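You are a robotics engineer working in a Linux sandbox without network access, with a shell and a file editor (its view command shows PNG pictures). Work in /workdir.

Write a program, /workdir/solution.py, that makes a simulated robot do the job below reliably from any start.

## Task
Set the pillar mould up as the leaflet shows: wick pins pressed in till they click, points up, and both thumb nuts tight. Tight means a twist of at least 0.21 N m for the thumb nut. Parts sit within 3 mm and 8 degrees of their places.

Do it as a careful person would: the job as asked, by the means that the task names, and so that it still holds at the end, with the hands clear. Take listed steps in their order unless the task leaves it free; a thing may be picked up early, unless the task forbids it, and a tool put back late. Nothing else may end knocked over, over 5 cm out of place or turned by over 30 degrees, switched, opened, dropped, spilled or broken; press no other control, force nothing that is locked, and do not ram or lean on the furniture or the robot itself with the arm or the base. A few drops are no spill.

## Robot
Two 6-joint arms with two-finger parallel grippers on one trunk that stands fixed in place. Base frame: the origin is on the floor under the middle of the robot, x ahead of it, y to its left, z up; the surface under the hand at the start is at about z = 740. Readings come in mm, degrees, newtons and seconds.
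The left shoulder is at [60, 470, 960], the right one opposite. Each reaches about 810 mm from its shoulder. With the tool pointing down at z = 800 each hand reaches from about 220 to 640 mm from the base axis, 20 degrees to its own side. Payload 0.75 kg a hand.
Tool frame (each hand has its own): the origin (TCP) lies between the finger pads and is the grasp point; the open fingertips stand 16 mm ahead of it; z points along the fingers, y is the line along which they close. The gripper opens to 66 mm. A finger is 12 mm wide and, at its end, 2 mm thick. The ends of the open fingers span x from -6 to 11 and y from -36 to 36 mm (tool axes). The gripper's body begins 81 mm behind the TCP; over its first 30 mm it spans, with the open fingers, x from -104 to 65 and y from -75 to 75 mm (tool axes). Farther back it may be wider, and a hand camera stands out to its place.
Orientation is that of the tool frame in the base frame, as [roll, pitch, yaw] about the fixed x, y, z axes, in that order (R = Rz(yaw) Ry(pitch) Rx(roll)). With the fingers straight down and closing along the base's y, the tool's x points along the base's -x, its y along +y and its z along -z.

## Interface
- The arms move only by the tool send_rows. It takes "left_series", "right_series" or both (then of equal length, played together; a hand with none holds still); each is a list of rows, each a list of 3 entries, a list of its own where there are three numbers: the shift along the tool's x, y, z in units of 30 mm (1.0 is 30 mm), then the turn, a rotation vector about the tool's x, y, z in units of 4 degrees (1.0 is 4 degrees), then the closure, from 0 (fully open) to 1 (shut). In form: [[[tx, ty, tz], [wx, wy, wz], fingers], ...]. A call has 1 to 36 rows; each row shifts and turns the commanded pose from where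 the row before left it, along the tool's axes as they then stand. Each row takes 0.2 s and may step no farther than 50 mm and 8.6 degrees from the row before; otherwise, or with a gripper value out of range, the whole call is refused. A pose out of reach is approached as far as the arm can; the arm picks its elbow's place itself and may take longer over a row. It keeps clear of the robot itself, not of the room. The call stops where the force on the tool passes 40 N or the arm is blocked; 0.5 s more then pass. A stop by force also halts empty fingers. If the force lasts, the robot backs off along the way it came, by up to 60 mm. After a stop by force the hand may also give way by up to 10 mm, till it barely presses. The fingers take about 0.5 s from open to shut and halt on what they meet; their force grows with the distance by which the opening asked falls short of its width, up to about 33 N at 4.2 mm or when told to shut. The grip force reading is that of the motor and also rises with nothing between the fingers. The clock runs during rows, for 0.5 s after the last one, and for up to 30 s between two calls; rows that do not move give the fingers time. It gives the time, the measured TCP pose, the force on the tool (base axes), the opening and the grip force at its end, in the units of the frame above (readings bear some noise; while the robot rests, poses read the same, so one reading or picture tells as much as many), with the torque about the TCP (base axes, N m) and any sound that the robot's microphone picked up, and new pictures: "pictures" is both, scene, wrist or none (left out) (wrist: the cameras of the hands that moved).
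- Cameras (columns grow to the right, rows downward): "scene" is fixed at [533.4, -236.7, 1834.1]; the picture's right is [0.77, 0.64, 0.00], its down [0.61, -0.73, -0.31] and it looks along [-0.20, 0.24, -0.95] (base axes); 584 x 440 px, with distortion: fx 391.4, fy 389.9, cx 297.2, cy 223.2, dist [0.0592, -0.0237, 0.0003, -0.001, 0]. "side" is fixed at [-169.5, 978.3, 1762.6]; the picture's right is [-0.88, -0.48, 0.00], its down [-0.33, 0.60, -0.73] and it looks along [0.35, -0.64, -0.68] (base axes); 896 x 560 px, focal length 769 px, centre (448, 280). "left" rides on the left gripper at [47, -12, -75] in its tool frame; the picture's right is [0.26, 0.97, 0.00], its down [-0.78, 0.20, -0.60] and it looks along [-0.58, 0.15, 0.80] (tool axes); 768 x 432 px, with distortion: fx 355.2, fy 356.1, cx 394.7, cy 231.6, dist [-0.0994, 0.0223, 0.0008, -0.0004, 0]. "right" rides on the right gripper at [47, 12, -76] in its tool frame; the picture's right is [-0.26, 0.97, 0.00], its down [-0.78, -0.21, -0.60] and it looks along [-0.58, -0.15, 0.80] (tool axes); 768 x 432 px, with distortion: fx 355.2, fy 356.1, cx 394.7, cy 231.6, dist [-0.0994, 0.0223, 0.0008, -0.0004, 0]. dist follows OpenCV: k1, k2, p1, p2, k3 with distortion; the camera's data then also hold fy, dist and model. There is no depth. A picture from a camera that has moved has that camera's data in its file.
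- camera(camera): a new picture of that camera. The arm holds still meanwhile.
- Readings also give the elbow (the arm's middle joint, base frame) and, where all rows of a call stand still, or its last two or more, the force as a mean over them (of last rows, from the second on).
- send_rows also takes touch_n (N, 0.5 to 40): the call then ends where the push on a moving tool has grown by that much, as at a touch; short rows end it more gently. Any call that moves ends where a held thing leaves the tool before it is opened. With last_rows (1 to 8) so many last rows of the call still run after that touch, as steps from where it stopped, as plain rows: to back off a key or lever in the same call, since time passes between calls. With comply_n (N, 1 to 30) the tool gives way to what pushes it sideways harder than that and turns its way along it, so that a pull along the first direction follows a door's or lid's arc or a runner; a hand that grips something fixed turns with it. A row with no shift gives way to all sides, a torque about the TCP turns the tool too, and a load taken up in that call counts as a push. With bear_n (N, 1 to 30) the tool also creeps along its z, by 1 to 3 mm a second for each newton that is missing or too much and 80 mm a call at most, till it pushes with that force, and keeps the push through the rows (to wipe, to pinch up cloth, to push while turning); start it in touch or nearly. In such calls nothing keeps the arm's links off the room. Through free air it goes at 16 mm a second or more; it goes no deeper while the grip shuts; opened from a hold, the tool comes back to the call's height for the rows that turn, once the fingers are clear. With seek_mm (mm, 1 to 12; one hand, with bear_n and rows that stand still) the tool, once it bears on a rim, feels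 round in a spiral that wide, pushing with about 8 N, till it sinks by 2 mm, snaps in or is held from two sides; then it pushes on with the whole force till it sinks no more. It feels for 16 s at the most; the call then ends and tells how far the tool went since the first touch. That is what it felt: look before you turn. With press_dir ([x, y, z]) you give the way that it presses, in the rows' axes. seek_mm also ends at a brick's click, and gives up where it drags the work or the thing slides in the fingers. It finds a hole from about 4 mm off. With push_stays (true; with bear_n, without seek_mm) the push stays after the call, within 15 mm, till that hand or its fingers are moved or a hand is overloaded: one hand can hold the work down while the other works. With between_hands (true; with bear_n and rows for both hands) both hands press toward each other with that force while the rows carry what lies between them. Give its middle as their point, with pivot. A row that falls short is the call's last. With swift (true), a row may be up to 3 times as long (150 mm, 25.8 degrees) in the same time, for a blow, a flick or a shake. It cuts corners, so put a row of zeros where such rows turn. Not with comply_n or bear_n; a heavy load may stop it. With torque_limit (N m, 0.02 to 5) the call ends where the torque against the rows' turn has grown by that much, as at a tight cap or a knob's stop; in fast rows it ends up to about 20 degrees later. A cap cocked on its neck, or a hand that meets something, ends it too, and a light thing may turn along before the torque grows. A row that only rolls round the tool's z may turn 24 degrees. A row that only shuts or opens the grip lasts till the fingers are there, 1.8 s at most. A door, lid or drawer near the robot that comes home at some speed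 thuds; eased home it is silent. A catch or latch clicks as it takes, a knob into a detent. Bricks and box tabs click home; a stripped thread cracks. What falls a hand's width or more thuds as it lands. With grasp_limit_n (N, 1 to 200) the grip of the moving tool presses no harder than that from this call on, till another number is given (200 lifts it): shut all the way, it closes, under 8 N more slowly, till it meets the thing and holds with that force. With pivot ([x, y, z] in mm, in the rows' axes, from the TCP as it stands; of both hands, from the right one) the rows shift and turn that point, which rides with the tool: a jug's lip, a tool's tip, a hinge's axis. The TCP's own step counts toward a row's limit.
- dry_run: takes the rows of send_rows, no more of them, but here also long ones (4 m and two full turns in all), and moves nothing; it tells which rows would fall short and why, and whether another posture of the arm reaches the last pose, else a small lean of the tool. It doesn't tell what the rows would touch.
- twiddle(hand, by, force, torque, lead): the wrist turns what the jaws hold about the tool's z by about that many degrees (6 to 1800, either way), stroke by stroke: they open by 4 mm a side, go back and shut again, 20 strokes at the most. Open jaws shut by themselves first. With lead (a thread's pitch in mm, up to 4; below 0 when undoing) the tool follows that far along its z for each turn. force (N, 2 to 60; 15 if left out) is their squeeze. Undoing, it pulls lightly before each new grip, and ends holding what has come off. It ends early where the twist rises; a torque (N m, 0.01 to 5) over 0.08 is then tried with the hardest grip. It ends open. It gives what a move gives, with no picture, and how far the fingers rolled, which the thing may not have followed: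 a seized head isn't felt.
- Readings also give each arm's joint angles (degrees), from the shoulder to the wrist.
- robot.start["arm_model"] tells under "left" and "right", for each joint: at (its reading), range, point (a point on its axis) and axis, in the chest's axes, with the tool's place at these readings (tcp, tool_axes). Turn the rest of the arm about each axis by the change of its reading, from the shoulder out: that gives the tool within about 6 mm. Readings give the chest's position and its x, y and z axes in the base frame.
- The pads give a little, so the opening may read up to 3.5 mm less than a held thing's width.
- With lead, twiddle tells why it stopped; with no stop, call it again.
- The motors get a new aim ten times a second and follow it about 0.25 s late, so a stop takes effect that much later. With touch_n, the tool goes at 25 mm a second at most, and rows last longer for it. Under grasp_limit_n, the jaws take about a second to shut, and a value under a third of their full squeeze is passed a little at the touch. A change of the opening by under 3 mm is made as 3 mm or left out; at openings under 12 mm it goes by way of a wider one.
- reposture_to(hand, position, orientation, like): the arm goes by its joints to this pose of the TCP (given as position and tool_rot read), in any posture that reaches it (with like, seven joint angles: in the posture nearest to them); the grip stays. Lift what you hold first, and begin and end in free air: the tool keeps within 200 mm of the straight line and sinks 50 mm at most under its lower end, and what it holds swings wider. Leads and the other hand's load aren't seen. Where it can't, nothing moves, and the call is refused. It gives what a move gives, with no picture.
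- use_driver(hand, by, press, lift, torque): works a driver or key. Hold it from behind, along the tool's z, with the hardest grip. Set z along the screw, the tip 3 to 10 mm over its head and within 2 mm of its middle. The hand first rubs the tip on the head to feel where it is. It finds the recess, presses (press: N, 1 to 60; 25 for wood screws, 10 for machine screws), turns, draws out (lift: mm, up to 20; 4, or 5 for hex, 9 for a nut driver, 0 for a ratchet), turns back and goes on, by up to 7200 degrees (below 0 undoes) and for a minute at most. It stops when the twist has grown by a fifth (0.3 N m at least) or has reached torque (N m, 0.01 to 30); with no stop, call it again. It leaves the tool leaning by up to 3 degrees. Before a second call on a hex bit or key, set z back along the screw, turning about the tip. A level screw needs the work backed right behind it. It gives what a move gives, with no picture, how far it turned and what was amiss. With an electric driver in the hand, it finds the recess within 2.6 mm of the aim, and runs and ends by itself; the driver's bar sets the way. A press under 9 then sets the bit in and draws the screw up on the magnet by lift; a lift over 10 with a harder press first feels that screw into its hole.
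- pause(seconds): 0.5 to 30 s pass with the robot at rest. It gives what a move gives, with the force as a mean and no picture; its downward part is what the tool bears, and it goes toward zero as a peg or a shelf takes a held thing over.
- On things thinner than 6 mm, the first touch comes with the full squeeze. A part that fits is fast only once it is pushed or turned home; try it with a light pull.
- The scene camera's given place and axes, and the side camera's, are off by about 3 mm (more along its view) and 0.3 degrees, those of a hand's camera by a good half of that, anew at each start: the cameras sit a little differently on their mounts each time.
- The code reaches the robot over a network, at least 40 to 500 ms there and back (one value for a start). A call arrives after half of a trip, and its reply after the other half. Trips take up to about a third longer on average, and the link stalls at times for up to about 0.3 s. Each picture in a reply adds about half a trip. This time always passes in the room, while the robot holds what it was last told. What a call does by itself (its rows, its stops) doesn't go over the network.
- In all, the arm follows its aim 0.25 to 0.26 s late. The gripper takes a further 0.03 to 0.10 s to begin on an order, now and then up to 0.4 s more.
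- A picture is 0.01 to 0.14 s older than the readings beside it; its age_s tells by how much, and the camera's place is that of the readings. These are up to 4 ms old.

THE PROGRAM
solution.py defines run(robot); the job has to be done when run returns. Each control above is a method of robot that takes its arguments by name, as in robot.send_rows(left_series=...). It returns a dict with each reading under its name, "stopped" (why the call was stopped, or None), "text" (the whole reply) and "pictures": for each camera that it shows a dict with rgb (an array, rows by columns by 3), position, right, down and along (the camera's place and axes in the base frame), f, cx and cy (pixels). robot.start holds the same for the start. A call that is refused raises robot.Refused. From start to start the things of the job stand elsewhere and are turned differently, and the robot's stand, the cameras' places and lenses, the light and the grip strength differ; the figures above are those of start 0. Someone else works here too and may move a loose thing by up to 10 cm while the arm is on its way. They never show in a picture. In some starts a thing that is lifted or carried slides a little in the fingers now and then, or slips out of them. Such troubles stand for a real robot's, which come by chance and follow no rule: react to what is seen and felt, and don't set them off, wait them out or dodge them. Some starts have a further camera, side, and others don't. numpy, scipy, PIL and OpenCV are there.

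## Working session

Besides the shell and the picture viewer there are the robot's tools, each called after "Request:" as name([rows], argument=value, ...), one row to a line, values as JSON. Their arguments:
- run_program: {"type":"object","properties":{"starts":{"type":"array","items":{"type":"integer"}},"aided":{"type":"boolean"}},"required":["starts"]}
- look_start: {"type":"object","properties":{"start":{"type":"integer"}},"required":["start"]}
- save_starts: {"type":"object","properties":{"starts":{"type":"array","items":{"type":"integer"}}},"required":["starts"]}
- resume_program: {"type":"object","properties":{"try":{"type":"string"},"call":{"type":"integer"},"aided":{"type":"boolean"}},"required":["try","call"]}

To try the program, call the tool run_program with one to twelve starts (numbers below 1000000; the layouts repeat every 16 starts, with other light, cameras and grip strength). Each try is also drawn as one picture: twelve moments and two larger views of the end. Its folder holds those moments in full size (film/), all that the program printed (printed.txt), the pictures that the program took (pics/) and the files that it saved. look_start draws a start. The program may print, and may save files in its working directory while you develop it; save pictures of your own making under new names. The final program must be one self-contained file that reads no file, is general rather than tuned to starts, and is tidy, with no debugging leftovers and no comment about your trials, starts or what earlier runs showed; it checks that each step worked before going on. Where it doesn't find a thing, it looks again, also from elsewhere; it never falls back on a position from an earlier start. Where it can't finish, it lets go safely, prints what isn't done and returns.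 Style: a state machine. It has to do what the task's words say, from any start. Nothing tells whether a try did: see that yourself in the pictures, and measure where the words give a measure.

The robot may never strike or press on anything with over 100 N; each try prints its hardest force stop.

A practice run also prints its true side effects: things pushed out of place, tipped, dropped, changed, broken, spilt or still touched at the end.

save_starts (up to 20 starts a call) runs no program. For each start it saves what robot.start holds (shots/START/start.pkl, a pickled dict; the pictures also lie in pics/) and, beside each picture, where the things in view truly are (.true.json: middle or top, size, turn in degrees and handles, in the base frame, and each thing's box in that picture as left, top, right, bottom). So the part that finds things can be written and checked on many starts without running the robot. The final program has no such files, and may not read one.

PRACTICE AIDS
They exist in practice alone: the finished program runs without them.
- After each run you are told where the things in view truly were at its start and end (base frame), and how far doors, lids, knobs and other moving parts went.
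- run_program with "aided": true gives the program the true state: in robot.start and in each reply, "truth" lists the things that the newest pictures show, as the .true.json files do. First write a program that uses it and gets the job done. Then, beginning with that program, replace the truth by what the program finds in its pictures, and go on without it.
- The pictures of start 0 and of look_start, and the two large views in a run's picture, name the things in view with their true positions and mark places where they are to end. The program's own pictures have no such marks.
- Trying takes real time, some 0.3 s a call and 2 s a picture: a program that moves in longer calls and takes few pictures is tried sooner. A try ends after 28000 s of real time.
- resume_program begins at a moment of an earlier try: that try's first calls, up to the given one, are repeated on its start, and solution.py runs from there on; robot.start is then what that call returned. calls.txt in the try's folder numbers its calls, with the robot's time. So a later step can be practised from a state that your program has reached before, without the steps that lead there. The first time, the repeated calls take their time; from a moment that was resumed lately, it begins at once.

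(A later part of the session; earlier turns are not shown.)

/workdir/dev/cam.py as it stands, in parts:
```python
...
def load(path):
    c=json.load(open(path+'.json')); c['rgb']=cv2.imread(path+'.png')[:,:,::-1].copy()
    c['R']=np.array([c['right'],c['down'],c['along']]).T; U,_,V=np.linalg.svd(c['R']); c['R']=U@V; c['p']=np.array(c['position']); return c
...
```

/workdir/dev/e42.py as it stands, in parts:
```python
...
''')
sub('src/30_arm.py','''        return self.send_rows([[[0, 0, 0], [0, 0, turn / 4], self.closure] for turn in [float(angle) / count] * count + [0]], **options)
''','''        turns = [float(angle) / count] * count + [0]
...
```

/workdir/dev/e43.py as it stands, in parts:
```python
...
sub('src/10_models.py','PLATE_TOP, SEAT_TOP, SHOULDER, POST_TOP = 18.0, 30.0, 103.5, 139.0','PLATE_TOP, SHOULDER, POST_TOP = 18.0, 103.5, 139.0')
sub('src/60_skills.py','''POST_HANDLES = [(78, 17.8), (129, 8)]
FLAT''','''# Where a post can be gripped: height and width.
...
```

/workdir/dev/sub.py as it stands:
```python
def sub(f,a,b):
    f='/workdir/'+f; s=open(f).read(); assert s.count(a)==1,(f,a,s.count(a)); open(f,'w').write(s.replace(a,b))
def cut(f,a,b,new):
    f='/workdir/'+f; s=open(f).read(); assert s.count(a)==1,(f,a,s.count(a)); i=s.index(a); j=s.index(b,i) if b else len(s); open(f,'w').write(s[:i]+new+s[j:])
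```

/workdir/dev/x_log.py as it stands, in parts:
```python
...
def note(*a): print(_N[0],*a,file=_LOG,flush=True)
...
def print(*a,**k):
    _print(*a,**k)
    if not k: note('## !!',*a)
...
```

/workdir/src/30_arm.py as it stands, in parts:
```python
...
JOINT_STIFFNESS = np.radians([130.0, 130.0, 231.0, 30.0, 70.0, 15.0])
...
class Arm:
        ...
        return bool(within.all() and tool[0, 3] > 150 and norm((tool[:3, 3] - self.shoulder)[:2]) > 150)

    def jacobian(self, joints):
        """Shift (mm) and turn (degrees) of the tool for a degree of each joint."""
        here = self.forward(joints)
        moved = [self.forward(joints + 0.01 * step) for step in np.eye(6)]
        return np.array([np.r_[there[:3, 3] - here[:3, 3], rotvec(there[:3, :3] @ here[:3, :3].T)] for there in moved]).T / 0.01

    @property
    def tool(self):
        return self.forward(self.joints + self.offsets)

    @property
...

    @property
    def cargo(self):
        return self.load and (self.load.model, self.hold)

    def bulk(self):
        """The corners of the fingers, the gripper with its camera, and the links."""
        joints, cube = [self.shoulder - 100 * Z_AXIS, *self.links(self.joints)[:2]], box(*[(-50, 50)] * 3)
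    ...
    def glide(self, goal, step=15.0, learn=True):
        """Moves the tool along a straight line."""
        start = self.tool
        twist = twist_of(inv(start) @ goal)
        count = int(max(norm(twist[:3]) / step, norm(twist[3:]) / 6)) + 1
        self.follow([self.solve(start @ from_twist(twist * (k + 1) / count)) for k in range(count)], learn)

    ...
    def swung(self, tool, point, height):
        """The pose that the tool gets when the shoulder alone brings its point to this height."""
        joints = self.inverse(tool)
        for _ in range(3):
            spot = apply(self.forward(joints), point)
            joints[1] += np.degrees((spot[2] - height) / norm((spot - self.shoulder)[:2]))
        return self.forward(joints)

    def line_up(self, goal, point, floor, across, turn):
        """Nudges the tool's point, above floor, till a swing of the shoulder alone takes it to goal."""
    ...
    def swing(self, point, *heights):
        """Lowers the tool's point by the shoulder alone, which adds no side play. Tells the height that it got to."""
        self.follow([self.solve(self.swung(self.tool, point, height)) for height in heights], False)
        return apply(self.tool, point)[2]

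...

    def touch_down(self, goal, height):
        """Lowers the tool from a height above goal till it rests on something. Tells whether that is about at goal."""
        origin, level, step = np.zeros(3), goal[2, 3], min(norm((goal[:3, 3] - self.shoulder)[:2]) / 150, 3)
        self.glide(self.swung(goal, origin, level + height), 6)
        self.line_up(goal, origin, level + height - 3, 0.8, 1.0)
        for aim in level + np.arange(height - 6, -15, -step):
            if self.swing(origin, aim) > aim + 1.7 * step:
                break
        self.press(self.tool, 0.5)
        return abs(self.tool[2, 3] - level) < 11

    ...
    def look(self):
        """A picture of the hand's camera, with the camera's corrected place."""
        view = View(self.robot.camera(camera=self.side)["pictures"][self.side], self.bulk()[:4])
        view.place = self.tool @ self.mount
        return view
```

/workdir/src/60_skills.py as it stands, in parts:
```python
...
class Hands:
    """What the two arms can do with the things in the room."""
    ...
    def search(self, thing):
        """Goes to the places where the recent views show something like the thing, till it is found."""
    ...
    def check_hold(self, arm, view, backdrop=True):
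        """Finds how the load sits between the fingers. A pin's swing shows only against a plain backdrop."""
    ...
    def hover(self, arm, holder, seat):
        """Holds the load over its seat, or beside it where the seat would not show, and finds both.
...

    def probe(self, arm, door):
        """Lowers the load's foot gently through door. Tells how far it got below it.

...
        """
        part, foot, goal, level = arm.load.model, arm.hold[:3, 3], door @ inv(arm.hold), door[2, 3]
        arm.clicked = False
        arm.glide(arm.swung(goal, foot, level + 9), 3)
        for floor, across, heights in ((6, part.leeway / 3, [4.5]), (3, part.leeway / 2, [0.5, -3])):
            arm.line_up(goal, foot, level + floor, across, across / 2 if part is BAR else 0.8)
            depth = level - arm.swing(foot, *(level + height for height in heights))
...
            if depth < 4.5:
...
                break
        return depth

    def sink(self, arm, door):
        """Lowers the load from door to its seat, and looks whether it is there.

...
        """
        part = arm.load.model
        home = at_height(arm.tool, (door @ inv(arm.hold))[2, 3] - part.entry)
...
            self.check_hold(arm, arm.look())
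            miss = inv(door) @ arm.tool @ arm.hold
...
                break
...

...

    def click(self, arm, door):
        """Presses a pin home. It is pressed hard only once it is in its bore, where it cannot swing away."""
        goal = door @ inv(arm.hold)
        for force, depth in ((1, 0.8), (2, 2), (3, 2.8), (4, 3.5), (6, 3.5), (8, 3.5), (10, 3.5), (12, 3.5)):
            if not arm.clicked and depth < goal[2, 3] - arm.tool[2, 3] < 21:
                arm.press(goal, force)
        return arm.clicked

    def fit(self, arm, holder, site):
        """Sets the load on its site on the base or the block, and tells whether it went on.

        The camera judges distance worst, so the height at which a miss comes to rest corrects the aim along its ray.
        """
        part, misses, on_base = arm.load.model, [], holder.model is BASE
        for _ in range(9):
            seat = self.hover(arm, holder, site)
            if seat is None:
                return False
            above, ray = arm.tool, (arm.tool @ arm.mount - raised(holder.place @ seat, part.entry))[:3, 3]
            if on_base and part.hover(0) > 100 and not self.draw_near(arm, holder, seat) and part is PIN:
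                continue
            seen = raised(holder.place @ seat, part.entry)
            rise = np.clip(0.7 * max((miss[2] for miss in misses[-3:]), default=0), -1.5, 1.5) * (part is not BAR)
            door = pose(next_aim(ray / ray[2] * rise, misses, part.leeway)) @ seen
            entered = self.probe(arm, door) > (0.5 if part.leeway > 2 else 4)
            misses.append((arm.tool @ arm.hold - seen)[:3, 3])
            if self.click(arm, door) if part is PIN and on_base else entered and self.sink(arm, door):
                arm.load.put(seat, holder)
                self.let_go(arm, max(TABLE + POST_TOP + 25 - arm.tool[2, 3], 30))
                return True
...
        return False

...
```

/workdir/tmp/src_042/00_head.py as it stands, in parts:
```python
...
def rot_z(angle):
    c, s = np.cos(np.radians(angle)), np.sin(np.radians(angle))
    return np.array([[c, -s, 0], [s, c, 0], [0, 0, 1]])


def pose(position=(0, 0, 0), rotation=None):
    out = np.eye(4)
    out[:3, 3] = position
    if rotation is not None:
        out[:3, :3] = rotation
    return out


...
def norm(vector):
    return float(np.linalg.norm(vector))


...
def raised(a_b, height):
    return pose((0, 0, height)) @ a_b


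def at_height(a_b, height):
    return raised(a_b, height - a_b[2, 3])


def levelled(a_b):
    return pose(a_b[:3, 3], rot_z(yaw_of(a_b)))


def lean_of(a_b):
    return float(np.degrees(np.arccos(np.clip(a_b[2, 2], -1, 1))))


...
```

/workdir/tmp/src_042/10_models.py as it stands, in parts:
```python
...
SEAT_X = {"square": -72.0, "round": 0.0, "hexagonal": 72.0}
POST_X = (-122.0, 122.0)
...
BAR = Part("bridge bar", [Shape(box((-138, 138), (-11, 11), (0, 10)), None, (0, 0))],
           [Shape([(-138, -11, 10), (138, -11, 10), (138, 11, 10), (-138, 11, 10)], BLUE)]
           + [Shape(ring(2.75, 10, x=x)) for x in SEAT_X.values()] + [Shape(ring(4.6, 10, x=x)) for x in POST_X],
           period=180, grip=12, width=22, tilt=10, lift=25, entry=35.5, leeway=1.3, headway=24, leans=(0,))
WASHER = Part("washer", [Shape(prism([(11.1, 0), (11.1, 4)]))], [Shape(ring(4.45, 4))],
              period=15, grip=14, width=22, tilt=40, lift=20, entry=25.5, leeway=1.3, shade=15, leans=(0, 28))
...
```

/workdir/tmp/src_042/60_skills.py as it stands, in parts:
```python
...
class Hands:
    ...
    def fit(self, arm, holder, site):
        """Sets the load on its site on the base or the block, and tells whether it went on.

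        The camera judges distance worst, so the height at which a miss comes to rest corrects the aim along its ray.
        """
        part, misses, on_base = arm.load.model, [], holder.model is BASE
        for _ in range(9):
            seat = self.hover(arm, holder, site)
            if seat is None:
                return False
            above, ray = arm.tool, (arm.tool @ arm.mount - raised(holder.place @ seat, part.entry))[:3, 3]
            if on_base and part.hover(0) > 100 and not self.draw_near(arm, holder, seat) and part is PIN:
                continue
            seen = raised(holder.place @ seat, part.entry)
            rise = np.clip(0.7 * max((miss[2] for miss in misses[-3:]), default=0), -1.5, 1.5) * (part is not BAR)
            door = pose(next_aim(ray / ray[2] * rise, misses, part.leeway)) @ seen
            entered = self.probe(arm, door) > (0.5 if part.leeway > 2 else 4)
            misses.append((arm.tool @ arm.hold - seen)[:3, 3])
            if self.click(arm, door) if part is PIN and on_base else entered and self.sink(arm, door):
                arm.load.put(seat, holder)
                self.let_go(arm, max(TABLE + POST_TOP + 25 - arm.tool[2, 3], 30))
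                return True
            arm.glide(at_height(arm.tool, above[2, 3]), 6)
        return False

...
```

```bash
cd /workdir/dev && cat > e44.py <<'EOF'
from sub import *
sub('src/30_arm.py','''    @property
    def cargo(self):
''','''    @property
    def lever(self):
        return norm((self.tool[:3, 3] - self.shoulder)[:2])

    @property
    def cargo(self):
''')
sub('src/30_arm.py','''    def touch_down(self, goal, height):
''','''    def give(self, force):
        """How far the shoulder lets the tool stay above its aim under this force."""
        return self.lever * np.radians(force * self.lever / 1000 / JOINT_STIFFNESS[1])

    def touch_down(self, goal, height):
''')
cut('src/60_skills.py','    def probe(self, arm, door):','    def click(self, arm, door):','''    def probe(self, arm, door):
        """Lowers the load's foot gently through door. Tells how far it got below it.

        A part that fits closely needs a few newtons to find its way, for which a far-reaching arm has to aim deeper.
        """
        part, foot, goal, level = arm.load.model, arm.hold[:3, 3], door @ inv(arm.hold), door[2, 3]
        arm.clicked = False
        arm.glide(arm.swung(goal, foot, level + 9), 3)
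        for floor, across, heights in ((6, part.leeway / 3, [4.5]), (3, part.leeway / 2, [0.5, -3])):
            arm.line_up(goal, foot, level + floor, across, across / 2 if part is BAR else 0.8)
            depth = level - arm.swing(foot, *(level + height for height in heights))
        for aim in (7.5, 12, 16.5, 21):
            if depth < 4.5:
                depth = level - arm.swing(foot, level - aim + 2, level - aim)
            if part.leeway >= 2 or aim - depth > arm.give(4) + 1.5:
                break
        return depth

    def sink(self, arm, door):
        """Lowers the load from door to its seat, and looks whether it is there.

        The bar goes down in stages, and no farther once an end lags, as it would then lock on the posts.
        """
        part = arm.load.model
        home = at_height(arm.tool, (door @ inv(arm.hold))[2, 3] - part.entry)
        for stage in {BAR: (22, 11, 0), WASHER: [2]}.get(part, [0]):
            if arm.tool[2, 3] > home[2, 3] + stage:
                arm.glide(raised(home, stage), 3, False)
            self.check_hold(arm, arm.look())
            miss = inv(door) @ arm.tool @ arm.hold
            if lean_of(miss) > 3.2:
                break
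        height = miss[2, 3] + (part is BAR) * SEAT_X["hexagonal"] * abs(miss[2, 0])
        return norm(miss[:2, 3]) < 6 and height + part.entry < (13 if part in (WASHER, BAR) else 6.5)

    def withdraw(self, arm, height):
        """Lifts the load after a miss. The low end of a tilted bar is raised first, so that it cannot take the base along."""
        place = arm.tool @ arm.hold
        if arm.load.model is BAR and lean_of(place) > 2:
            arm.glide(raised(levelled(place), max(POST_X) * abs(place[2, 0])) @ inv(arm.hold), 3, False)
        arm.glide(at_height(arm.tool, height), 6)

''')
sub('src/60_skills.py','''            arm.glide(at_height(arm.tool, above[2, 3]), 6)
''','''            self.withdraw(arm, above[2, 3])
''')
EOF
python3 e44.py; cat > x_bar.py <<'EOF'
_ls=leaflet_steps
def leaflet_steps():
    s=_ls()
    for step in s[:2]+s[5:]:
        for site in step: site.done=True
    return s
_fit0=Hands.fit
def _fit_test(s,arm,holder,site):
    part=arm.load.model
    tests=[(0,0,0),(-122,.35,0),(122,.35,0),(-122,-.5,0),(122,-.5,0),(-122,.9,0),(122,.9,0),(0,0,0),(-122,-.6,1),(122,.6,1)] if part is BAR else [(0,0,0)]*3
    for post,turn,deep in tests:
        seat=s.hover(arm,holder,site)
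        if seat is None: note('## noseat'); break
        above=arm.tool; seen=raised(holder.place@seat,part.entry); door=seen@pose((post,0,0),rot_z(turn))@pose((-post,0,0))
        note('## test',post,turn,deep,round(arm.lever)); d=s.probe(arm,door)
        if deep:
            arm.glide(at_height(arm.tool,(door@inv(arm.hold))[2,3]-part.entry),3,False); s.check_hold(arm,arm.look())
        elif d>4: s.sink(arm,door)
        note('## lean %.1f'%lean_of(arm.tool@arm.hold)); s.withdraw(arm,above[2,3])
    return _fit0(s,arm,holder,site)
Hands.fit=_fit_test
EOF
cd .. && python3 build.py x_log x_tr x_bar
```

```text
2276 lines
```

Request:
run_program(starts=[199,192,209,210,212,213], aided=true)

```text
start 199: the program ran to its end; ended at 795 s after 544 calls; force stops 0; side effects: none; picture: runs/045_start199/film.png
truly, at the start (base frame, mm): mould base middle [363.0, -176.0, 809.0], turned -12.0 degrees; square mould tube middle [275.0, -4.0, 782.0], turned 62.0 degrees; round mould tube middle [248.0, 365.0, 782.0], turned -74.0 degrees; hexagonal mould tube middle [467.0, -5.0, 782.0], turned -89.0 degrees; bridge bar middle [396.0, -424.0, 771.0], turned -75.0 degrees; washer middle [293.0, -367.0, 764.0], turned -75.0 degrees; washer middle [307.0, -420.0, 764.0], turned -75.0 degrees; wick pin middle [392.0, 224.0, 803.0], turned -109.0 degrees; wick pin middle [375.0, 177.0, 803.0], turned -109.0 degrees; wick pin middle [359.0, 130.0, 803.0], turned -109.0 degrees; thumb nut middle [320.0, -472.0, 770.0], turned -75.0 degrees; thumb nut middle [334.0, -524.0, 770.0], turned -75.0 degrees; pin block middle [377.0, 177.0, 757.0], turned -109.0 degrees; parts board middle [352.0, -436.0, 753.0], turned -75.0 degrees; leaflet middle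 [702.0, -116.0, 873.0], turned -105.0 degrees
truly, at the end (base frame, mm): mould base middle [359.0, -188.0, 809.0], turned -12.0 degrees; square mould tube middle [275.0, -4.0, 782.0], turned 62.0 degrees; round mould tube middle [248.0, 365.0, 782.0], turned -74.0 degrees; hexagonal mould tube middle [467.0, -5.0, 782.0], turned -89.0 degrees; bridge bar middle [358.0, -188.0, 848.0], turned -12.0 degrees; washer middle [239.0, -163.0, 855.0], turned -42.0 degrees; washer middle [478.0, -213.0, 855.0], turned -12.0 degrees; wick pin middle [392.0, 224.0, 803.0], turned -109.0 degrees; wick pin middle [375.0, 177.0, 803.0], turned -109.0 degrees; wick pin middle [359.0, 130.0, 803.0], turned -109.0 degrees; thumb nut middle [240.0, -163.0, 873.0], turned 34.0 degrees; thumb nut middle [478.0, -213.0, 873.0], turned -27.0 degrees; parts board middle [352.0, -436.0, 753.0], turned -75.0 degrees
The mould is set up.

start 192: the program ran to its end; ended at 2214 s after 1346 calls; force stops 0; side effects: none; picture: runs/045_start192/film.png
truly, at the start (base frame, mm): mould base middle [379.0, 114.0, 809.0], turned 172.0 degrees; square mould tube middle [425.0, 449.0, 782.0], turned -119.0 degrees; round mould tube middle [298.0, 496.0, 782.0], turned -5.0 degrees; hexagonal mould tube middle [295.0, 298.0, 782.0], turned -42.0 degrees; bridge bar middle [421.0, -274.0, 771.0], turned -112.0 degrees; washer middle [372.0, -168.0, 764.0], turned -112.0 degrees; washer middle [352.0, -218.0, 764.0], turned -112.0 degrees; wick pin middle [509.0, 378.0, 803.0], turned -93.0 degrees; wick pin middle [507.0, 328.0, 803.0], turned -93.0 degrees; wick pin middle [504.0, 278.0, 803.0], turned -93.0 degrees; thumb nut middle [332.0, -268.0, 770.0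], turned -112.0 degrees; thumb nut middle [312.0, -318.0, 770.0], turned -112.0 degrees; pin block middle [508.0, 329.0, 757.0], turned -93.0 degrees; parts board middle [379.0, -258.0, 753.0], turned -112.0 degrees; leaflet middle [657.0, 67.0, 873.0], turned -91.0 degrees
truly, at the end (base frame, mm): mould base middle [379.0, -48.0, 809.0], turned 154.0 degrees; square mould tube middle [425.0, 449.0, 782.0], turned -119.0 degrees; round mould tube middle [298.0, 496.0, 782.0], turned -5.0 degrees; hexagonal mould tube middle [295.0, 298.0, 782.0], turned -42.0 degrees; bridge bar middle [378.0, -48.0, 848.0], turned 154.0 degrees; washer middle [270.0, 4.0, 855.0], turned -85.0 degrees; washer middle [489.0, -100.0, 855.0], turned -85.0 degrees; wick pin middle [509.0, 378.0, 803.0], turned -93.0 degrees; wick pin middle [507.0, 328.0, 803.0], turned -93.0 degrees; wick pin middle [504.0, 278.0, 803.0], turned -93.0 degrees; thumb nut middle [269.0, 4.0, 873.0], turned -87.0 degrees; thumb nut middle [489.0, -101.0, 873.0], turned -72.0 degrees; parts board middle [379.0, -258.0, 753.0], turned -112.0 degrees; pin block middle [508.0, 329.0, 757.0], turned -93.0 degrees
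fit: the base is not where it was
fit: the base is not where it was
fit: the bridge bar slipped out
The mould is set up.

start 209: the program ran to its end; ended at 934 s after 618 calls; force stops 0; side effects: none; picture: runs/045_start209/film.png
truly, at the start (base frame, mm): mould base middle [536.0, 4.0, 809.0], turned 60.0 degrees; square mould tube middle [433.0, 254.0, 782.0], turned -42.0 degrees; round mould tube middle [527.0, 290.0, 782.0], turned 134.0 degrees; hexagonal mould tube middle [370.0, -103.0, 782.0], turned 150.0 degrees; bridge bar middle [579.0, -401.0, 771.0], turned -115.0 degrees; washer middle [536.0, -292.0, 764.0], turned -115.0 degrees; washer middle [514.0, -341.0, 764.0], turned -115.0 degrees; wick pin middle [640.0, 343.0, 803.0], turned -100.0 degrees; wick pin middle [631.0, 294.0, 803.0], turned -100.0 degrees; wick pin middle [622.0, 245.0, 803.0], turned -100.0 degrees; thumb nut middle [491.0, -390.0, 770.0], turned -115.0 degrees; thumb nut middle [468.0, -439.0, 770.0], turned -115.0 degrees; parts board middle [539.0, -382.0, 753.0], turned -115.0 degrees
truly, at the end (base frame, mm): mould base middle [445.0, -219.0, 809.0], turned 71.0 degrees; square mould tube middle [433.0, 254.0, 782.0], turned -42.0 degrees; round mould tube middle [527.0, 290.0, 782.0], turned 134.0 degrees; hexagonal mould tube middle [370.0, -103.0, 782.0], turned 150.0 degrees; bridge bar middle [445.0, -219.0, 848.0], turned -108.0 degrees; washer middle [406.0, -334.0, 855.0], turned -96.0 degrees; washer middle [483.0, -104.0, 855.0], turned -153.0 degrees; wick pin middle [640.0, 343.0, 803.0], turned -100.0 degrees; wick pin middle [631.0, 294.0, 803.0], turned -100.0 degrees; wick pin middle [622.0, 245.0, 803.0],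 turned -100.0 degrees; thumb nut middle [520.0, -454.0, 766.0], turned 89.0 degrees; thumb nut middle [406.0, -335.0, 873.0], turned -108.0 degrees; parts board middle [539.0, -382.0, 753.0], turned -115.0 degrees
fit: the thumb nut slipped out
choose: no way to go on was found
choose: no way to go on was found
choose: no way to go on was found
choose: no way to go on was found
choose: no way to go on was found
choose: no way to go on was found
choose: no way to go on was found
choose: no way to go on was found
choose: no way to go on was found
choose: no way to go on was found
Not done: thumb nut

start 210: the program ran to its end; ended at 1019 s after 649 calls; force stops 0; side effects: none; picture: runs/045_start210/film.png
truly, at the start (base frame, mm): mould base middle [396.0, 19.0, 809.0], turned -79.0 degrees; square mould tube middle [350.0, 318.0, 782.0], turned 143.0 degrees; round mould tube middle [474.0, 443.0, 782.0], turned 93.0 degrees; hexagonal mould tube middle [514.0, 101.0, 782.0], turned 15.0 degrees; bridge bar middle [493.0, -321.0, 771.0], turned -96.0 degrees; washer middle [417.0, -231.0, 764.0], turned -96.0 degrees; washer middle [411.0, -285.0, 764.0], turned -96.0 degrees; wick pin middle [490.0, 342.0, 803.0], turned -77.0 degrees; wick pin middle [502.0, 294.0, 803.0], turned -77.0 degrees; wick pin middle [513.0, 245.0, 803.0], turned -77.0 degrees; thumb nut middle [405.0, -339.0, 770.0], turned -96.0 degrees; thumb nut middle [399.0, -392.0, 770.0], turned -96.0 degrees; pin block middle [503.0, 295.0, 757.0], turned -77.0 degrees; parts board middle [448.0, -316.0, 753.0], turned -96.0 degrees
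truly, at the end (base frame, mm): mould base middle [387.0, -43.0, 809.0], turned -86.0 degrees; square mould tube middle [350.0, 318.0, 782.0], turned 143.0 degrees; round mould tube middle [474.0, 443.0, 782.0], turned 93.0 degrees; hexagonal mould tube middle [514.0, 101.0, 782.0], turned 15.0 degrees; bridge bar middle [387.0, -43.0, 848.0], turned -86.0 degrees; washer middle [379.0, 79.0, 855.0], turned -86.0 degrees; washer middle [396.0, -164.0, 855.0], turned -86.0 degrees; wick pin middle [490.0, 342.0, 803.0], turned -77.0 degrees; wick pin middle [502.0, 294.0, 803.0], turned -77.0 degrees; wick pin middle [513.0, 245.0, 803.0], turned -77.0 degrees; thumb nut middle [396.0, -164.0, 873.0], turned -103.0 degrees; thumb nut middle [379.0, 79.0, 873.0], turned -69.0 degrees; parts board middle [448.0, -316.0, 753.0], turned -96.0 degrees; pin block middle [503.0, 295.0, 757.0], turned -77.0 degrees
The mould is set up.

start 212: the program ran to its end; ended at 1652 s after 961 calls; force stops 0; side effects: none; picture: runs/045_start212/film.png
truly, at the start (base frame, mm): mould base middle [534.0, 126.0, 809.0], turned 141.0 degrees; square mould tube middle [798.0, 329.0, 782.0], turned 111.0 degrees; round mould tube middle [465.0, 388.0, 782.0], turned -55.0 degrees; hexagonal mould tube middle [567.0, 301.0, 782.0], turned -104.0 degrees; bridge bar middle [544.0, -231.0, 771.0], turned -110.0 degrees; washer middle [493.0, -126.0, 764.0], turned -110.0 degrees; washer middle [474.0, -177.0, 764.0], turned -110.0 degrees; wick pin middle [615.0, 511.0, 803.0], turned -99.0 degrees; wick pin middle [606.0, 461.0, 803.0], turned -99.0 degrees; wick pin middle [598.0, 412.0, 803.0], turned -99.0 degrees; thumb nut middle [455.0, -227.0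, 770.0], turned -110.0 degrees; thumb nut middle [436.0, -278.0, 770.0], turned -110.0 degrees; parts board middle [502.0, -216.0, 753.0], turned -110.0 degrees
truly, at the end (base frame, mm): mould base middle [376.0, -92.0, 809.0], turned 89.0 degrees; square mould tube middle [798.0, 329.0, 782.0], turned 111.0 degrees; round mould tube middle [465.0, 388.0, 782.0], turned -55.0 degrees; hexagonal mould tube middle [567.0, 301.0, 782.0], turned -104.0 degrees; bridge bar middle [375.0, -93.0, 848.0], turned 89.0 degrees; washer middle [374.0, -214.0, 855.0], turned -76.0 degrees; washer middle [377.0, 29.0, 855.0], turned -132.0 degrees; wick pin middle [615.0, 511.0, 803.0], turned -99.0 degrees; wick pin middle [606.0, 461.0, 803.0], turned -99.0 degrees; wick pin middle [598.0, 412.0, 803.0], turned -99.0 degrees; thumb nut middle [374.0, -214.0, 873.0], turned -60.0 degrees; thumb nut middle [457.0, -271.0, 763.0], turned 154.0 degrees
choose: no way to go on was found
choose: no way to go on was found
choose: no way to go on was found
choose: no way to go on was found
choose: no way to go on was found
fit: there is no room for the thumb nut
fit: there is no room for the thumb nut
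fit: there is no room for the thumb nut
fit: there is no room for the thumb nut
fit: there is no room for the thumb nut
fit: there is no room for the thumb nut
fit: there is no room for the thumb nut
fit: there is no room for the thumb nut
fit: there is no room for the thumb nut
fit: there is no room for the thumb nut
give_up: the thumb nut is not where it was
Not done: thumb nut

start 213: the program crashed; ended at 119 s after 58 calls; force stops 0; side effects: none; picture: runs/045_start213/film.png
truly, at the start (base frame, mm): mould base middle [504.0, -36.0, 809.0], turned -178.0 degrees; square mould tube middle [687.0, 214.0, 782.0], turned 17.0 degrees; round mould tube middle [382.0, 150.0, 782.0], turned -36.0 degrees; hexagonal mould tube middle [457.0, 430.0, 782.0], turned 111.0 degrees; bridge bar middle [528.0, -245.0, 771.0], turned -71.0 degrees; washer middle [421.0, -197.0, 764.0], turned -71.0 degrees; washer middle [439.0, -248.0, 764.0], turned -71.0 degrees; wick pin middle [536.0, 317.0, 803.0], turned -85.0 degrees; wick pin middle [540.0, 268.0, 803.0], turned -85.0 degrees; wick pin middle [545.0, 218.0, 803.0], turned -85.0 degrees; thumb nut middle [457.0, -299.0, 770.0], turned -71.0 degrees; thumb nut middle [475.0, -349.0, 770.0], turned -71.0 degrees; pin block middle [542.0, 269.0, 757.0], turned -85.0 degrees; parts board middle [486.0, -260.0, 753.0], turned -71.0 degrees
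truly, at the end (base frame, mm): mould base middle [504.0, -36.0, 809.0], turned -178.0 degrees; square mould tube middle [687.0, 214.0, 782.0], turned 17.0 degrees; round mould tube middle [382.0, 150.0, 782.0], turned -36.0 degrees; hexagonal mould tube middle [457.0, 430.0, 782.0], turned 111.0 degrees; bridge bar middle [528.0, -245.0, 771.0], turned -71.0 degrees; washer middle [421.0, -197.0, 764.0], turned -71.0 degrees; washer middle [439.0, -248.0, 764.0], turned -71.0 degrees; wick pin middle [536.0, 317.0, 803.0], turned -85.0 degrees; wick pin middle [540.0, 268.0, 803.0], turned -85.0 degrees; wick pin middle [545.0, 218.0, 803.0], turned -85.0 degrees; thumb nut middle [457.0, -299.0, 770.0], turned -71.0 degrees; thumb nut middle [475.0, -349.0, 770.0], turned -71.0 degrees; pin block middle [542.0, 269.0, 757.0], turned -85.0 degrees; leaflet middle [800.0, -58.0, 873.0], turned -81.0 degrees
Traceback (most recent call last):
  File "solution.py", line 2075, in <genexpr>
    if any(self.find_spot(thing, moves, track, lean) for lean in leans):
           ~~~~~~~~~~~~~~^^^^^^^^^^^^^^^^^^^^^^^^^^^
  File "solution.py", line 2041, in find_spot
    site = next(site for step in self.steps for site in step if site.part is part and not site.done)
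StopIteration

The above exception was the direct cause of the following exception:

Traceback (most recent call last):
  File "solution.py", line 2231, in run
    try: Job(Spy(robot)).run()
         ~~~~~~~~~~~~~~~~~~~^^
  File "solution.py", line 1943, in run
    state = getattr(self, state.name.lower())()
  File "solution.py", line 2204, in wrapped
    r=f(s,*a,**k); note('##',name,*show(s,r,*a)); return r
  File "solution.py", line 2014, in choose
    return self.relay(in_the_way, track)
           ~~~~~~~~~~^^^^^^^^^^^^^^^^^^^
  File "solution.py", line 2080, in relay
    if not self.plan_relay(things, track):
           ~~~~~~~~~~~~~~~^^^^^^^^^^^^^^^
  File "solution.py", line 2075, in plan_relay
    if any(self.find_spot(thing, moves, track, lean) for lean in leans):
       ~~~^^^^^^^^^^^^^^^^^^^^^^^^^^^^^^^^^^^^^^^^^^^^^^^^^^^^^^^^^^^^^
RuntimeError: generator raised StopIteration
```

```bash
cd /workdir; cat > dev/tb.py <<'EOF'
import sys,re
for r in sys.argv[2:]:
    print('==',r); out=''
    for l in open('/workdir/runs/'+r+'/log.txt'):
        l=re.sub(r'\s+',' ',l).replace('[ ','[').strip(); n=l.split()[0]
        if '## test' in l: out+='\n'+n+' T '+l.split('test ')[1]
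        elif '## probe' in l: out+=' | '+l.split('probe ')[1].replace('bridge ','').replace('thumb ','').replace('tilt ','')
        elif '## sink' in l: out+=' S'+l.split('sink ')[1][0]+l.split()[-1][:-1]
        elif '## lean' in l: out+=' L'+l.split()[-1]
        elif '!!' in l: out+=' !!'+n+l.split('!!')[1][:40]
        elif '## fit' in l: out+=' F'+l.split()[-1][0]+'\n'
    print('\n'.join(x[:330] for x in out.split('\n') if re.search(sys.argv[1],x)))
EOF
python3 dev/tb.py 'bar' 045_start{199,192,209,210,212}
```

```text
== 045_start199
74 T 0 0 0 455 | bar 1 [0.42 0.38 -6.16] ST-33.51 L0.7
89 T -122 0.35 0 455 | bar 0 [0.39 0.45 -5.93] ST-32.89 L0.4
106 T 122 0.35 0 455 | bar 1 [0.42 1.55 -7.79] SF-21.79 L3.3
125 T -122 -0.5 0 454 | bar 2 [0.55 2.2 -6.86] SF L3.9
143 T 122 -0.5 0 457 | bar 4 [0.42 -0.5 -5.48] SF-11.04 L4.1
161 T -122 0.9 0 456 | bar 1 [0.45 -1.18 -7.48] SF-9.01 L4.1
174 T 122 0.9 0 456 | bar 4 [0.58 1.45 -8.05] ST-31.86 L1.1
195 T 0 0 0 456 | bar 3 [0.15 0.26 -7.76] ST-30.39 L0.3
212 T -122 -0.6 1 456 | bar 4 [0.72 0.76 -6.47] L1.4
228 T 122 0.6 1 457 | bar 3 [0.03 1.55 -6.29] L7.6 | bar 5 [0.9 0.88 -6.48] ST FT
== 045_start192
121 T 0 0 0 503 | bar 1 [1.89 0.45 -6.52] SF L4.5
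145 T -122 0.35 0 572 | bar 5 [2.41 0.67 -5.87] ST-28.79 L1.0
170 T 122 0.35 0 573 | bar 6 [0.61 -0.34 -0.72] L0.4
189 T -122 -0.5 0 573 | bar 5 [2.04 -0.02 -6.65] ST-30.03 L0.5
210 T 122 -0.5 0 573 | bar 5 [3.08 0.02 -11.5 ] ST-30.52 L1.5
241 T -122 0.9 0 572 | bar 6 [-1.21 1.37 0.79] L0.7
256 T 122 0.9 0 573 | bar 6 [-0.21 -2.25 0.37] L0.5
267 T 0 0 0 573 | bar 5 [1.57 0.76 -9.14] ST-29.62 L1.1
285 T -122 -0.6 1 573 | bar 5 [0.97 -2.56 0.26] L4.4
307 T 122 0.6 1 572 | bar 12 [0.05 0.23 -11.22] L0.7 !!329 fit: the base is not where it was !!340 fit: the base is not where it was
351 T 0 0 0 572 | bar 12 [-1. -0. 1.25] L0.1
362 T -122 0.35 0 572 | bar 11 [2.23 -0.03 -0.52] L0.6
385 T 122 0.35 0 573 | bar 11 [-0.48 -3.06 0.26] L0.4
397 T -122 -0.5 0 573 | bar 11 [-0.95 -3.38 1.37] L0.7
424 T 122 -0.5 0 573 | bar 10 [1.74 -1.02 -0.94] L1.5
436 T -122 0.9 0 572 | bar 10 [-1.13 -0.09 1.78] L0.7
456 T 122 0.9 0 573 | bar 10 [-0.26 -3.6 1.59] L0.5
474 T 0 0 0 572 | bar 10 [2.48 -0.83 -6.56] ST-32.91 L1.0
501 T -122 -0.6 1 574 | bar 9 [-0.82 0.86 1.91] !!515 fit: the bridge bar slipped out
589 T 0 0 0 502 | bar 1 [1.33 0.52 -6.11] ST L0.9
608 T -122 0.35 0 502 | bar 1 [1.4 0.06 -7.71] ST-33.73 L1.4
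627 T 122 0.35 0 503 | bar 1 [0.99 -0.52 -5.27] ST-31.02 L1.3
645 T -122 -0.5 0 503 | bar 1 [2.32 1.19 -7.59] SF-13.76 L6.8
660 T 122 -0.5 0 502 | bar 14 [0.62 -0.37 -11.54] ST-34.59 L1.4
678 T -122 0.9 0 503 | bar 15 [1.28 -1.47 -5.01] ST L1.4
698 T 122 0.9 0 502 | bar 17 [1.48 2.56 -8.67] SF L4.7
716 T 0 0 0 502 | bar 12 [1.67 -0.67 -10.75] ST-34.02 L1.4
737 T -122 -0.6 1 503 | bar 14 [1.88 0.44 -7.55] L2.4
755 T 122 0.6 1 504 | bar 16 [0.93 -0.07 -7.44] L0.4 | bar 16 [1.15 -0.42 -7.14] ST-34.74 FT
== 045_start209
103 T 0 0 0 440 | bar 1 [-0.79 0.59 -5.06] ST-34.58 L1.3
120 T -122 0.35 0 436 | bar 2 [-1.25 0.21 -8.32] ST-33.52 L2.4
139 T 122 0.35 0 436 | bar 1 [-0.76 0.26 -4.62] ST-34.79 L0.8
166 T -122 -0.5 0 436 | bar 2 [-0.3 -0.85 -3.57] L0.8
176 T 122 -0.5 0 435 | bar 3 [-0.87 0.61 -6.55] SF-13.09 L4.2
203 T -122 0.9 0 437 | bar 3 [-0.8 0.73 -6.9 ] ST-35.52 L1.1
223 T 122 0.9 0 434 | bar 3 [-0.47 -2.24 -9.04] SF-13.01 L5.8
244 T 0 0 0 437 | bar 4 [0.06 -0.25 -7.93] SF-11.99 L3.6
261 T -122 -0.6 1 437 | bar 6 [0.6 -1.83 -2.45] L2.1
277 T 122 0.6 1 436 | bar 8 [-1.61 -0.18 -8.05] L7.5 | bar 0 [-0.29 0.38 -5.11] ST-32.75 FT
== 045_start210
94 T 0 0 0 528 | bar 1 [0.06 0.85 -4.99] ST-27.77 L0.2
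113 T -122 0.35 0 527 | bar 1 [-0.76 0.91 -5.82] ST-27.59 L0.3
139 T 122 0.35 0 528 | bar 1 [0.93 0.04 -9.01] ST L0.5
154 T -122 -0.5 0 529 | bar 1 [0.06 -1.14 -5.02] SF-10.27 L3.6
167 T 122 -0.5 0 528 | bar 2 [-0.06 0.31 -8.85] ST-33.92 L1.0
187 T -122 0.9 0 527 | bar 2 [0.26 1.38 -9.01] SF-10.35 L4.1
208 T 122 0.9 0 528 | bar 8 [0.24 -0.84 -7.08] ST-32.51 L0.9
224 T 0 0 0 527 | bar 6 [0.3 -0.18 -9.27] ST-27.71 L0.1
250 T -122 -0.6 1 526 | bar 7 [1.05 -0.17 -6.68] L1.1
273 T 122 0.6 1 526 | bar 13 [-0.18 -0.78 -5.81] L0.8 | bar 13 [-1.14 1.12 -2.13] | bar 12 [0.83 -0.42 -7.78] ST-27.83 FT
== 045_start212
291 T 0 0 0 542 | bar 1 [-1.73 1.09 -3.91] L0.3
318 T -122 0.35 0 576 | bar 4 [-1. 1.15 -9.77] ST-30.79 L0.5
336 T 122 0.35 0 543 | bar 4 [-1.18 -0.15 -8.56] SF-12.03 L3.2
366 T -122 -0.5 0 575 | bar 7 [-0.42 -0.09 -9.28] SF-15.22 L5.5
392 T 122 -0.5 0 541 | bar 2 [-1.93 1.76 -6.02] SF-13.76 L4.4
406 T -122 0.9 0 575 | bar 12 [1.02 1.1 -4.78] ST-28.79 L0.5
420 T 122 0.9 0 578 | bar 11 [-0.24 -2.6 -8.6 ] SF-9.06 L4.3
436 T 0 0 0 576 | bar 16 [-0.04 0.7 -7.28] ST-31.78 L1.9
465 T -122 -0.6 1 576 | bar 17 [0.29 -1.54 -4.6 ] L1.7
479 T 122 0.6 1 577 | bar 16 [-0.16 -0.23 -6.29] L0.4 | bar 17 [0.13 -0.83 -4.52] ST-32.04 FT
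```

```bash
cd /workdir && python3 dev/lag.py v 045 | grep -v "^bar"; sed -n '/^32[0-9] /p;/^33[0-9] /p' runs/045_start192/log.txt | grep -E " fit |truth|!!" | tr -s ' ' | cut -c1-230 | head -14; echo; grep "##" runs/045_start209/log.txt | tail -32 | head -14 | tr -s ' ' | cut -c1-260; echo; grep "##" runs/045_start212/log.txt | grep -E "choose|pull|!!|search" | tr -s ' '| cut -c1-200 | uniq -f1 | head -50
```

```text
washer 0 n 12 ok 12 lag mean [0.6 1.2 1.4] sd [0.9 0.6 0.9] max [2.5 2.  2.7]
washer 420 n 8 ok 8 lag mean [1.  0.8 1.8] sd [1.3 0.9 1. ] max [2.9 2.5 3.8]
washer 520 n 21 ok 20 lag mean [1.6 2.8 3.3] sd [2.2 2.6 3.2] max [5.9 9.  9.6]
nut 0 n 12 ok 12 lag mean [0.5 1.1 1. ] sd [0.8 0.8 1.2] max [2.1 3.3 3. ]
nut 420 n 8 ok 8 lag mean [0.5 1.6 1.5] sd [1.  0.8 1.2] max [2.2 2.8 3. ]
nut 520 n 22 ok 15 lag mean [0.3 1.4 1.1] sd [1.7 1.5 2. ] max [3.3 4.5 4.3]
nut 574 [7.  3.9 2.4 2.2] miss 045_start192:1167
nut 574 [4.7 3.3 3.2 1.8] miss 045_start192:1195
nut 573 [3.8 2.8 2.6 1.2] miss 045_start192:1214
nut 569 [ 2.   1.9  1.6 -4.9] FALSE 045_start192:1234
nut 569 [ 3.5  2.3  1.3 -4.5] FALSE 045_start192:1264
nut 568 [ 3.9 -2.7 -3.3 -6.2] FALSE 045_start192:1300
nut 559 [ 4.6 -1.1 -1.1 -1.6] miss 045_start192:1320
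washer 599 [ 3.3 -1.2 -1.3 -1.4 -1.9] miss 045_start212:697
325 truth bar [([381.0, -43.0, 854.0], 155.0, 9)] est [378.1 -37.1 855.6] 154.4 [-0.01 0.01] base [([381.0, -43.0, 809.0], 155.0, 0)] est [380.2 -39. 740.2] 154.3 [-0. 0.]
329 fit base 0.36 16 d [ 0.6 -0.5 -0.1 0. -0. 0.2]
329 fit base 0.88 7 d [-1.8 -0.7 0.2 0. 0. 0.6]
329 fit base 0.64 9 d [-0.5 -0.9 0. 0. 0. 0.8]
329 ## !! fit: the base is not where it was
334 fit base 1.00 109 d [ 0.2 4.9 0.4 -0. 0.3 -2.7]
337 fit parts board 1.00 84 d [ 0.2 -0.6 0.5 0. -0. -0.1]

516 ## lean 0.3
519 ## test 0 0 0 374
539 ## probe thumb nut tilt 1 [ 0.62 0.69 -5.74]
541 ## sink True [ 0.14 0.23 -13.62]
541 ## lean 0.4
544 ## test 0 0 0 375
552 ## probe thumb nut tilt 3 [ 1.07 -0.18 -6.33]
554 ## sink True [ 0.75 -0.31 -14.83]
554 ## lean 0.3
562 ## probe thumb nut tilt 5 [ 1.1 -0.06 -6.82]
564 ## sink True [ 0.68 -0.08 -13.63]
567 ## fit True
567 ## !! choose: no way to go on was found
573 ## search [[332.0, -547.0], [903.0, 538.0]] [('leafl', 796, -76, -87), ('base', 440, -219, 72), ('parts', 534, -384, -115), ('pin b', 632, 297, 80), ('squar', 432, 256, 48), ('round', 526, 292, 0), ('hexag', 365, -103, 30), ('thumb', 509, -456, -9)]

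57 ## search [[337.0, -472.0], [984.0, 548.0]] [('leafl', 857, 9, -99), ('base', 531, 124, 140), ('parts', 499, -217, -111), ('pin b', 610, 458, 81), ('squar', 800, 323, 21), ('round', 465, 384, 7), (
57 ## choose PULL [122. 0. 45.]
79 ## pull True [496.11 151.05 739.89] 140.7 [([497.0, 156.0, 809.0], 141.0, 0)]
79 ## choose PULL [-122. -105. 180.]
105 ## pull True [417.4 82.03 739.77] 100.6 [([418.0, 87.0, 809.0], 101.0, 0)]
105 ## !! choose: no way to go on was found
115 ## search [[337.0, -472.0], [984.0, 548.0]] [('leafl', 857, 9, -99), ('base', 417, 82, 101), ('parts', 499, -217, -111), ('pin b', 610, 458, 81), ('squar', 800, 323, 21), ('round', 465, 384, 7), (
115 ## !! choose: no way to go on was found
123 ## search [[337.0, -472.0], [984.0, 548.0]] [('leafl', 857, 9, -99), ('base', 417, 82, 101), ('parts', 499, -217, -111), ('pin b', 610, 458, 81), ('squar', 800, 323, 21), ('round', 465, 384, 7), (
123 ## !! choose: no way to go on was found
131 ## search [[337.0, -472.0], [984.0, 548.0]] [('leafl', 857, 9, -99), ('base', 417, 82, 101), ('parts', 499, -217, -111), ('pin b', 610, 458, 81), ('squar', 800, 323, 21), ('round', 465, 384, 7), (
131 ## !! choose: no way to go on was found
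139 ## search [[337.0, -472.0], [984.0, 548.0]] [('leafl', 857, 9, -99), ('base', 417, 82, 101), ('parts', 499, -217, -111), ('pin b', 610, 458, 81), ('squar', 800, 323, 21), ('round', 465, 384, 7), (
139 ## !! choose: no way to go on was found
147 ## search [[337.0, -472.0], [984.0, 548.0]] [('leafl', 857, 9, -99), ('base', 417, 82, 101), ('parts', 499, -217, -111), ('pin b', 610, 458, 81), ('squar', 800, 323, 21), ('round', 465, 384, 7), (
147 ## choose PULL [-122. -90. 30.]
167 ## pull True [398.76 79.03 738.19] 92.2 [([401.0, 79.0, 809.0], 93.0, 0)]
167 ## choose PULL [-122. -15. 30.]
186 ## pull True [393.16 48.89 738.15] 89.5 [([396.0, 50.0, 809.0], 91.0, 0)]
186 ## choose PULL [-122. 0. 30.]
207 ## pull True [390.83 18.68 738.33] 88.6 [([393.0, 19.0, 809.0], 90.0, 0)]
207 ## choose PULL [122. 15. 15.]
229 ## pull True [389.54 30.04 739.33] 90.7 [([391.0, 34.0, 809.0], 91.0, 0)]
229 ## choose PULL [-122. -15. 15.]
253 ## pull True [384.43 19.07 738.52] 88.3 [([387.0, 19.0, 809.0], 89.0, 0)]
253 ## choose PULL [-122. 0. 30.]
275 ## pull True [381.27 -11.73 738.94] 87.7 [([384.0, -12.0, 809.0], 89.0, 0)]
275 ## choose PICK right bridge bar tilt 0 0.0
518 ## choose PULL [-122. 0. 75.]
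540 ## pull True [376.16 -91.09 739.26] 88.6 [([379.0, -91.0, 809.0], 89.0, 0)]
540 ## choose PICK right washer tilt 0 -122.0
615 ## choose PICK right washer tilt 10 122.0
715 ## choose PICK right thumb nut tilt 0 -122.0
804 ## choose PICK right thumb nut tilt 10 122.0
881 ## !! fit: there is no room for the thumb nut
889 ## search [[337.0, -472.0], [984.0, 548.0]] [('leafl', 857, 9, -99), ('base', 372, -92, 89), ('parts', 505, -219, -109), ('pin b', 610, 458, 81), ('squar', 800, 323, 21), ('round', 465, 384, 7), (
889 ## choose FIT
889 ## !! fit: there is no room for the thumb nut
895 ## search [[337.0, -472.0], [984.0, 548.0]] [('leafl', 857, 9, -99), ('base', 372, -92, 89), ('parts', 506, -220, -109), ('pin b', 610, 458, 81), ('squar', 800, 323, 21), ('round', 465, 384, 7), (
895 ## choose FIT
895 ## !! fit: there is no room for the thumb nut
901 ## search [[337.0, -472.0], [984.0, 548.0]] [('leafl', 857, 9, -99), ('base', 372, -93, 89), ('parts', 505, -220, -109), ('pin b', 610, 458, 81), ('squar', 800, 323, 21), ('round', 465, 384, 7), (
901 ## choose FIT
901 ## !! fit: there is no room for the thumb nut
907 ## search [[337.0, -472.0], [984.0, 548.0]] [('leafl', 857, 9, -99), ('base', 372, -93, 89), ('parts', 505, -220, -109), ('pin b', 610, 458, 81), ('squar', 800, 323, 21), ('round', 465, 384, 7), (
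907 ## choose FIT
907 ## !! fit: there is no room for the thumb nut
913 ## search [[337.0, -472.0], [984.0, 548.0]] [('leafl', 857, 9, -99), ('base', 372, -92, 89), ('parts', 506, -220, -109), ('pin b', 610, 458, 81), ('squar', 800, 323, 21), ('round', 465, 384, 7), (
913 ## choose FIT
913 ## !! fit: there is no room for the thumb nut
```

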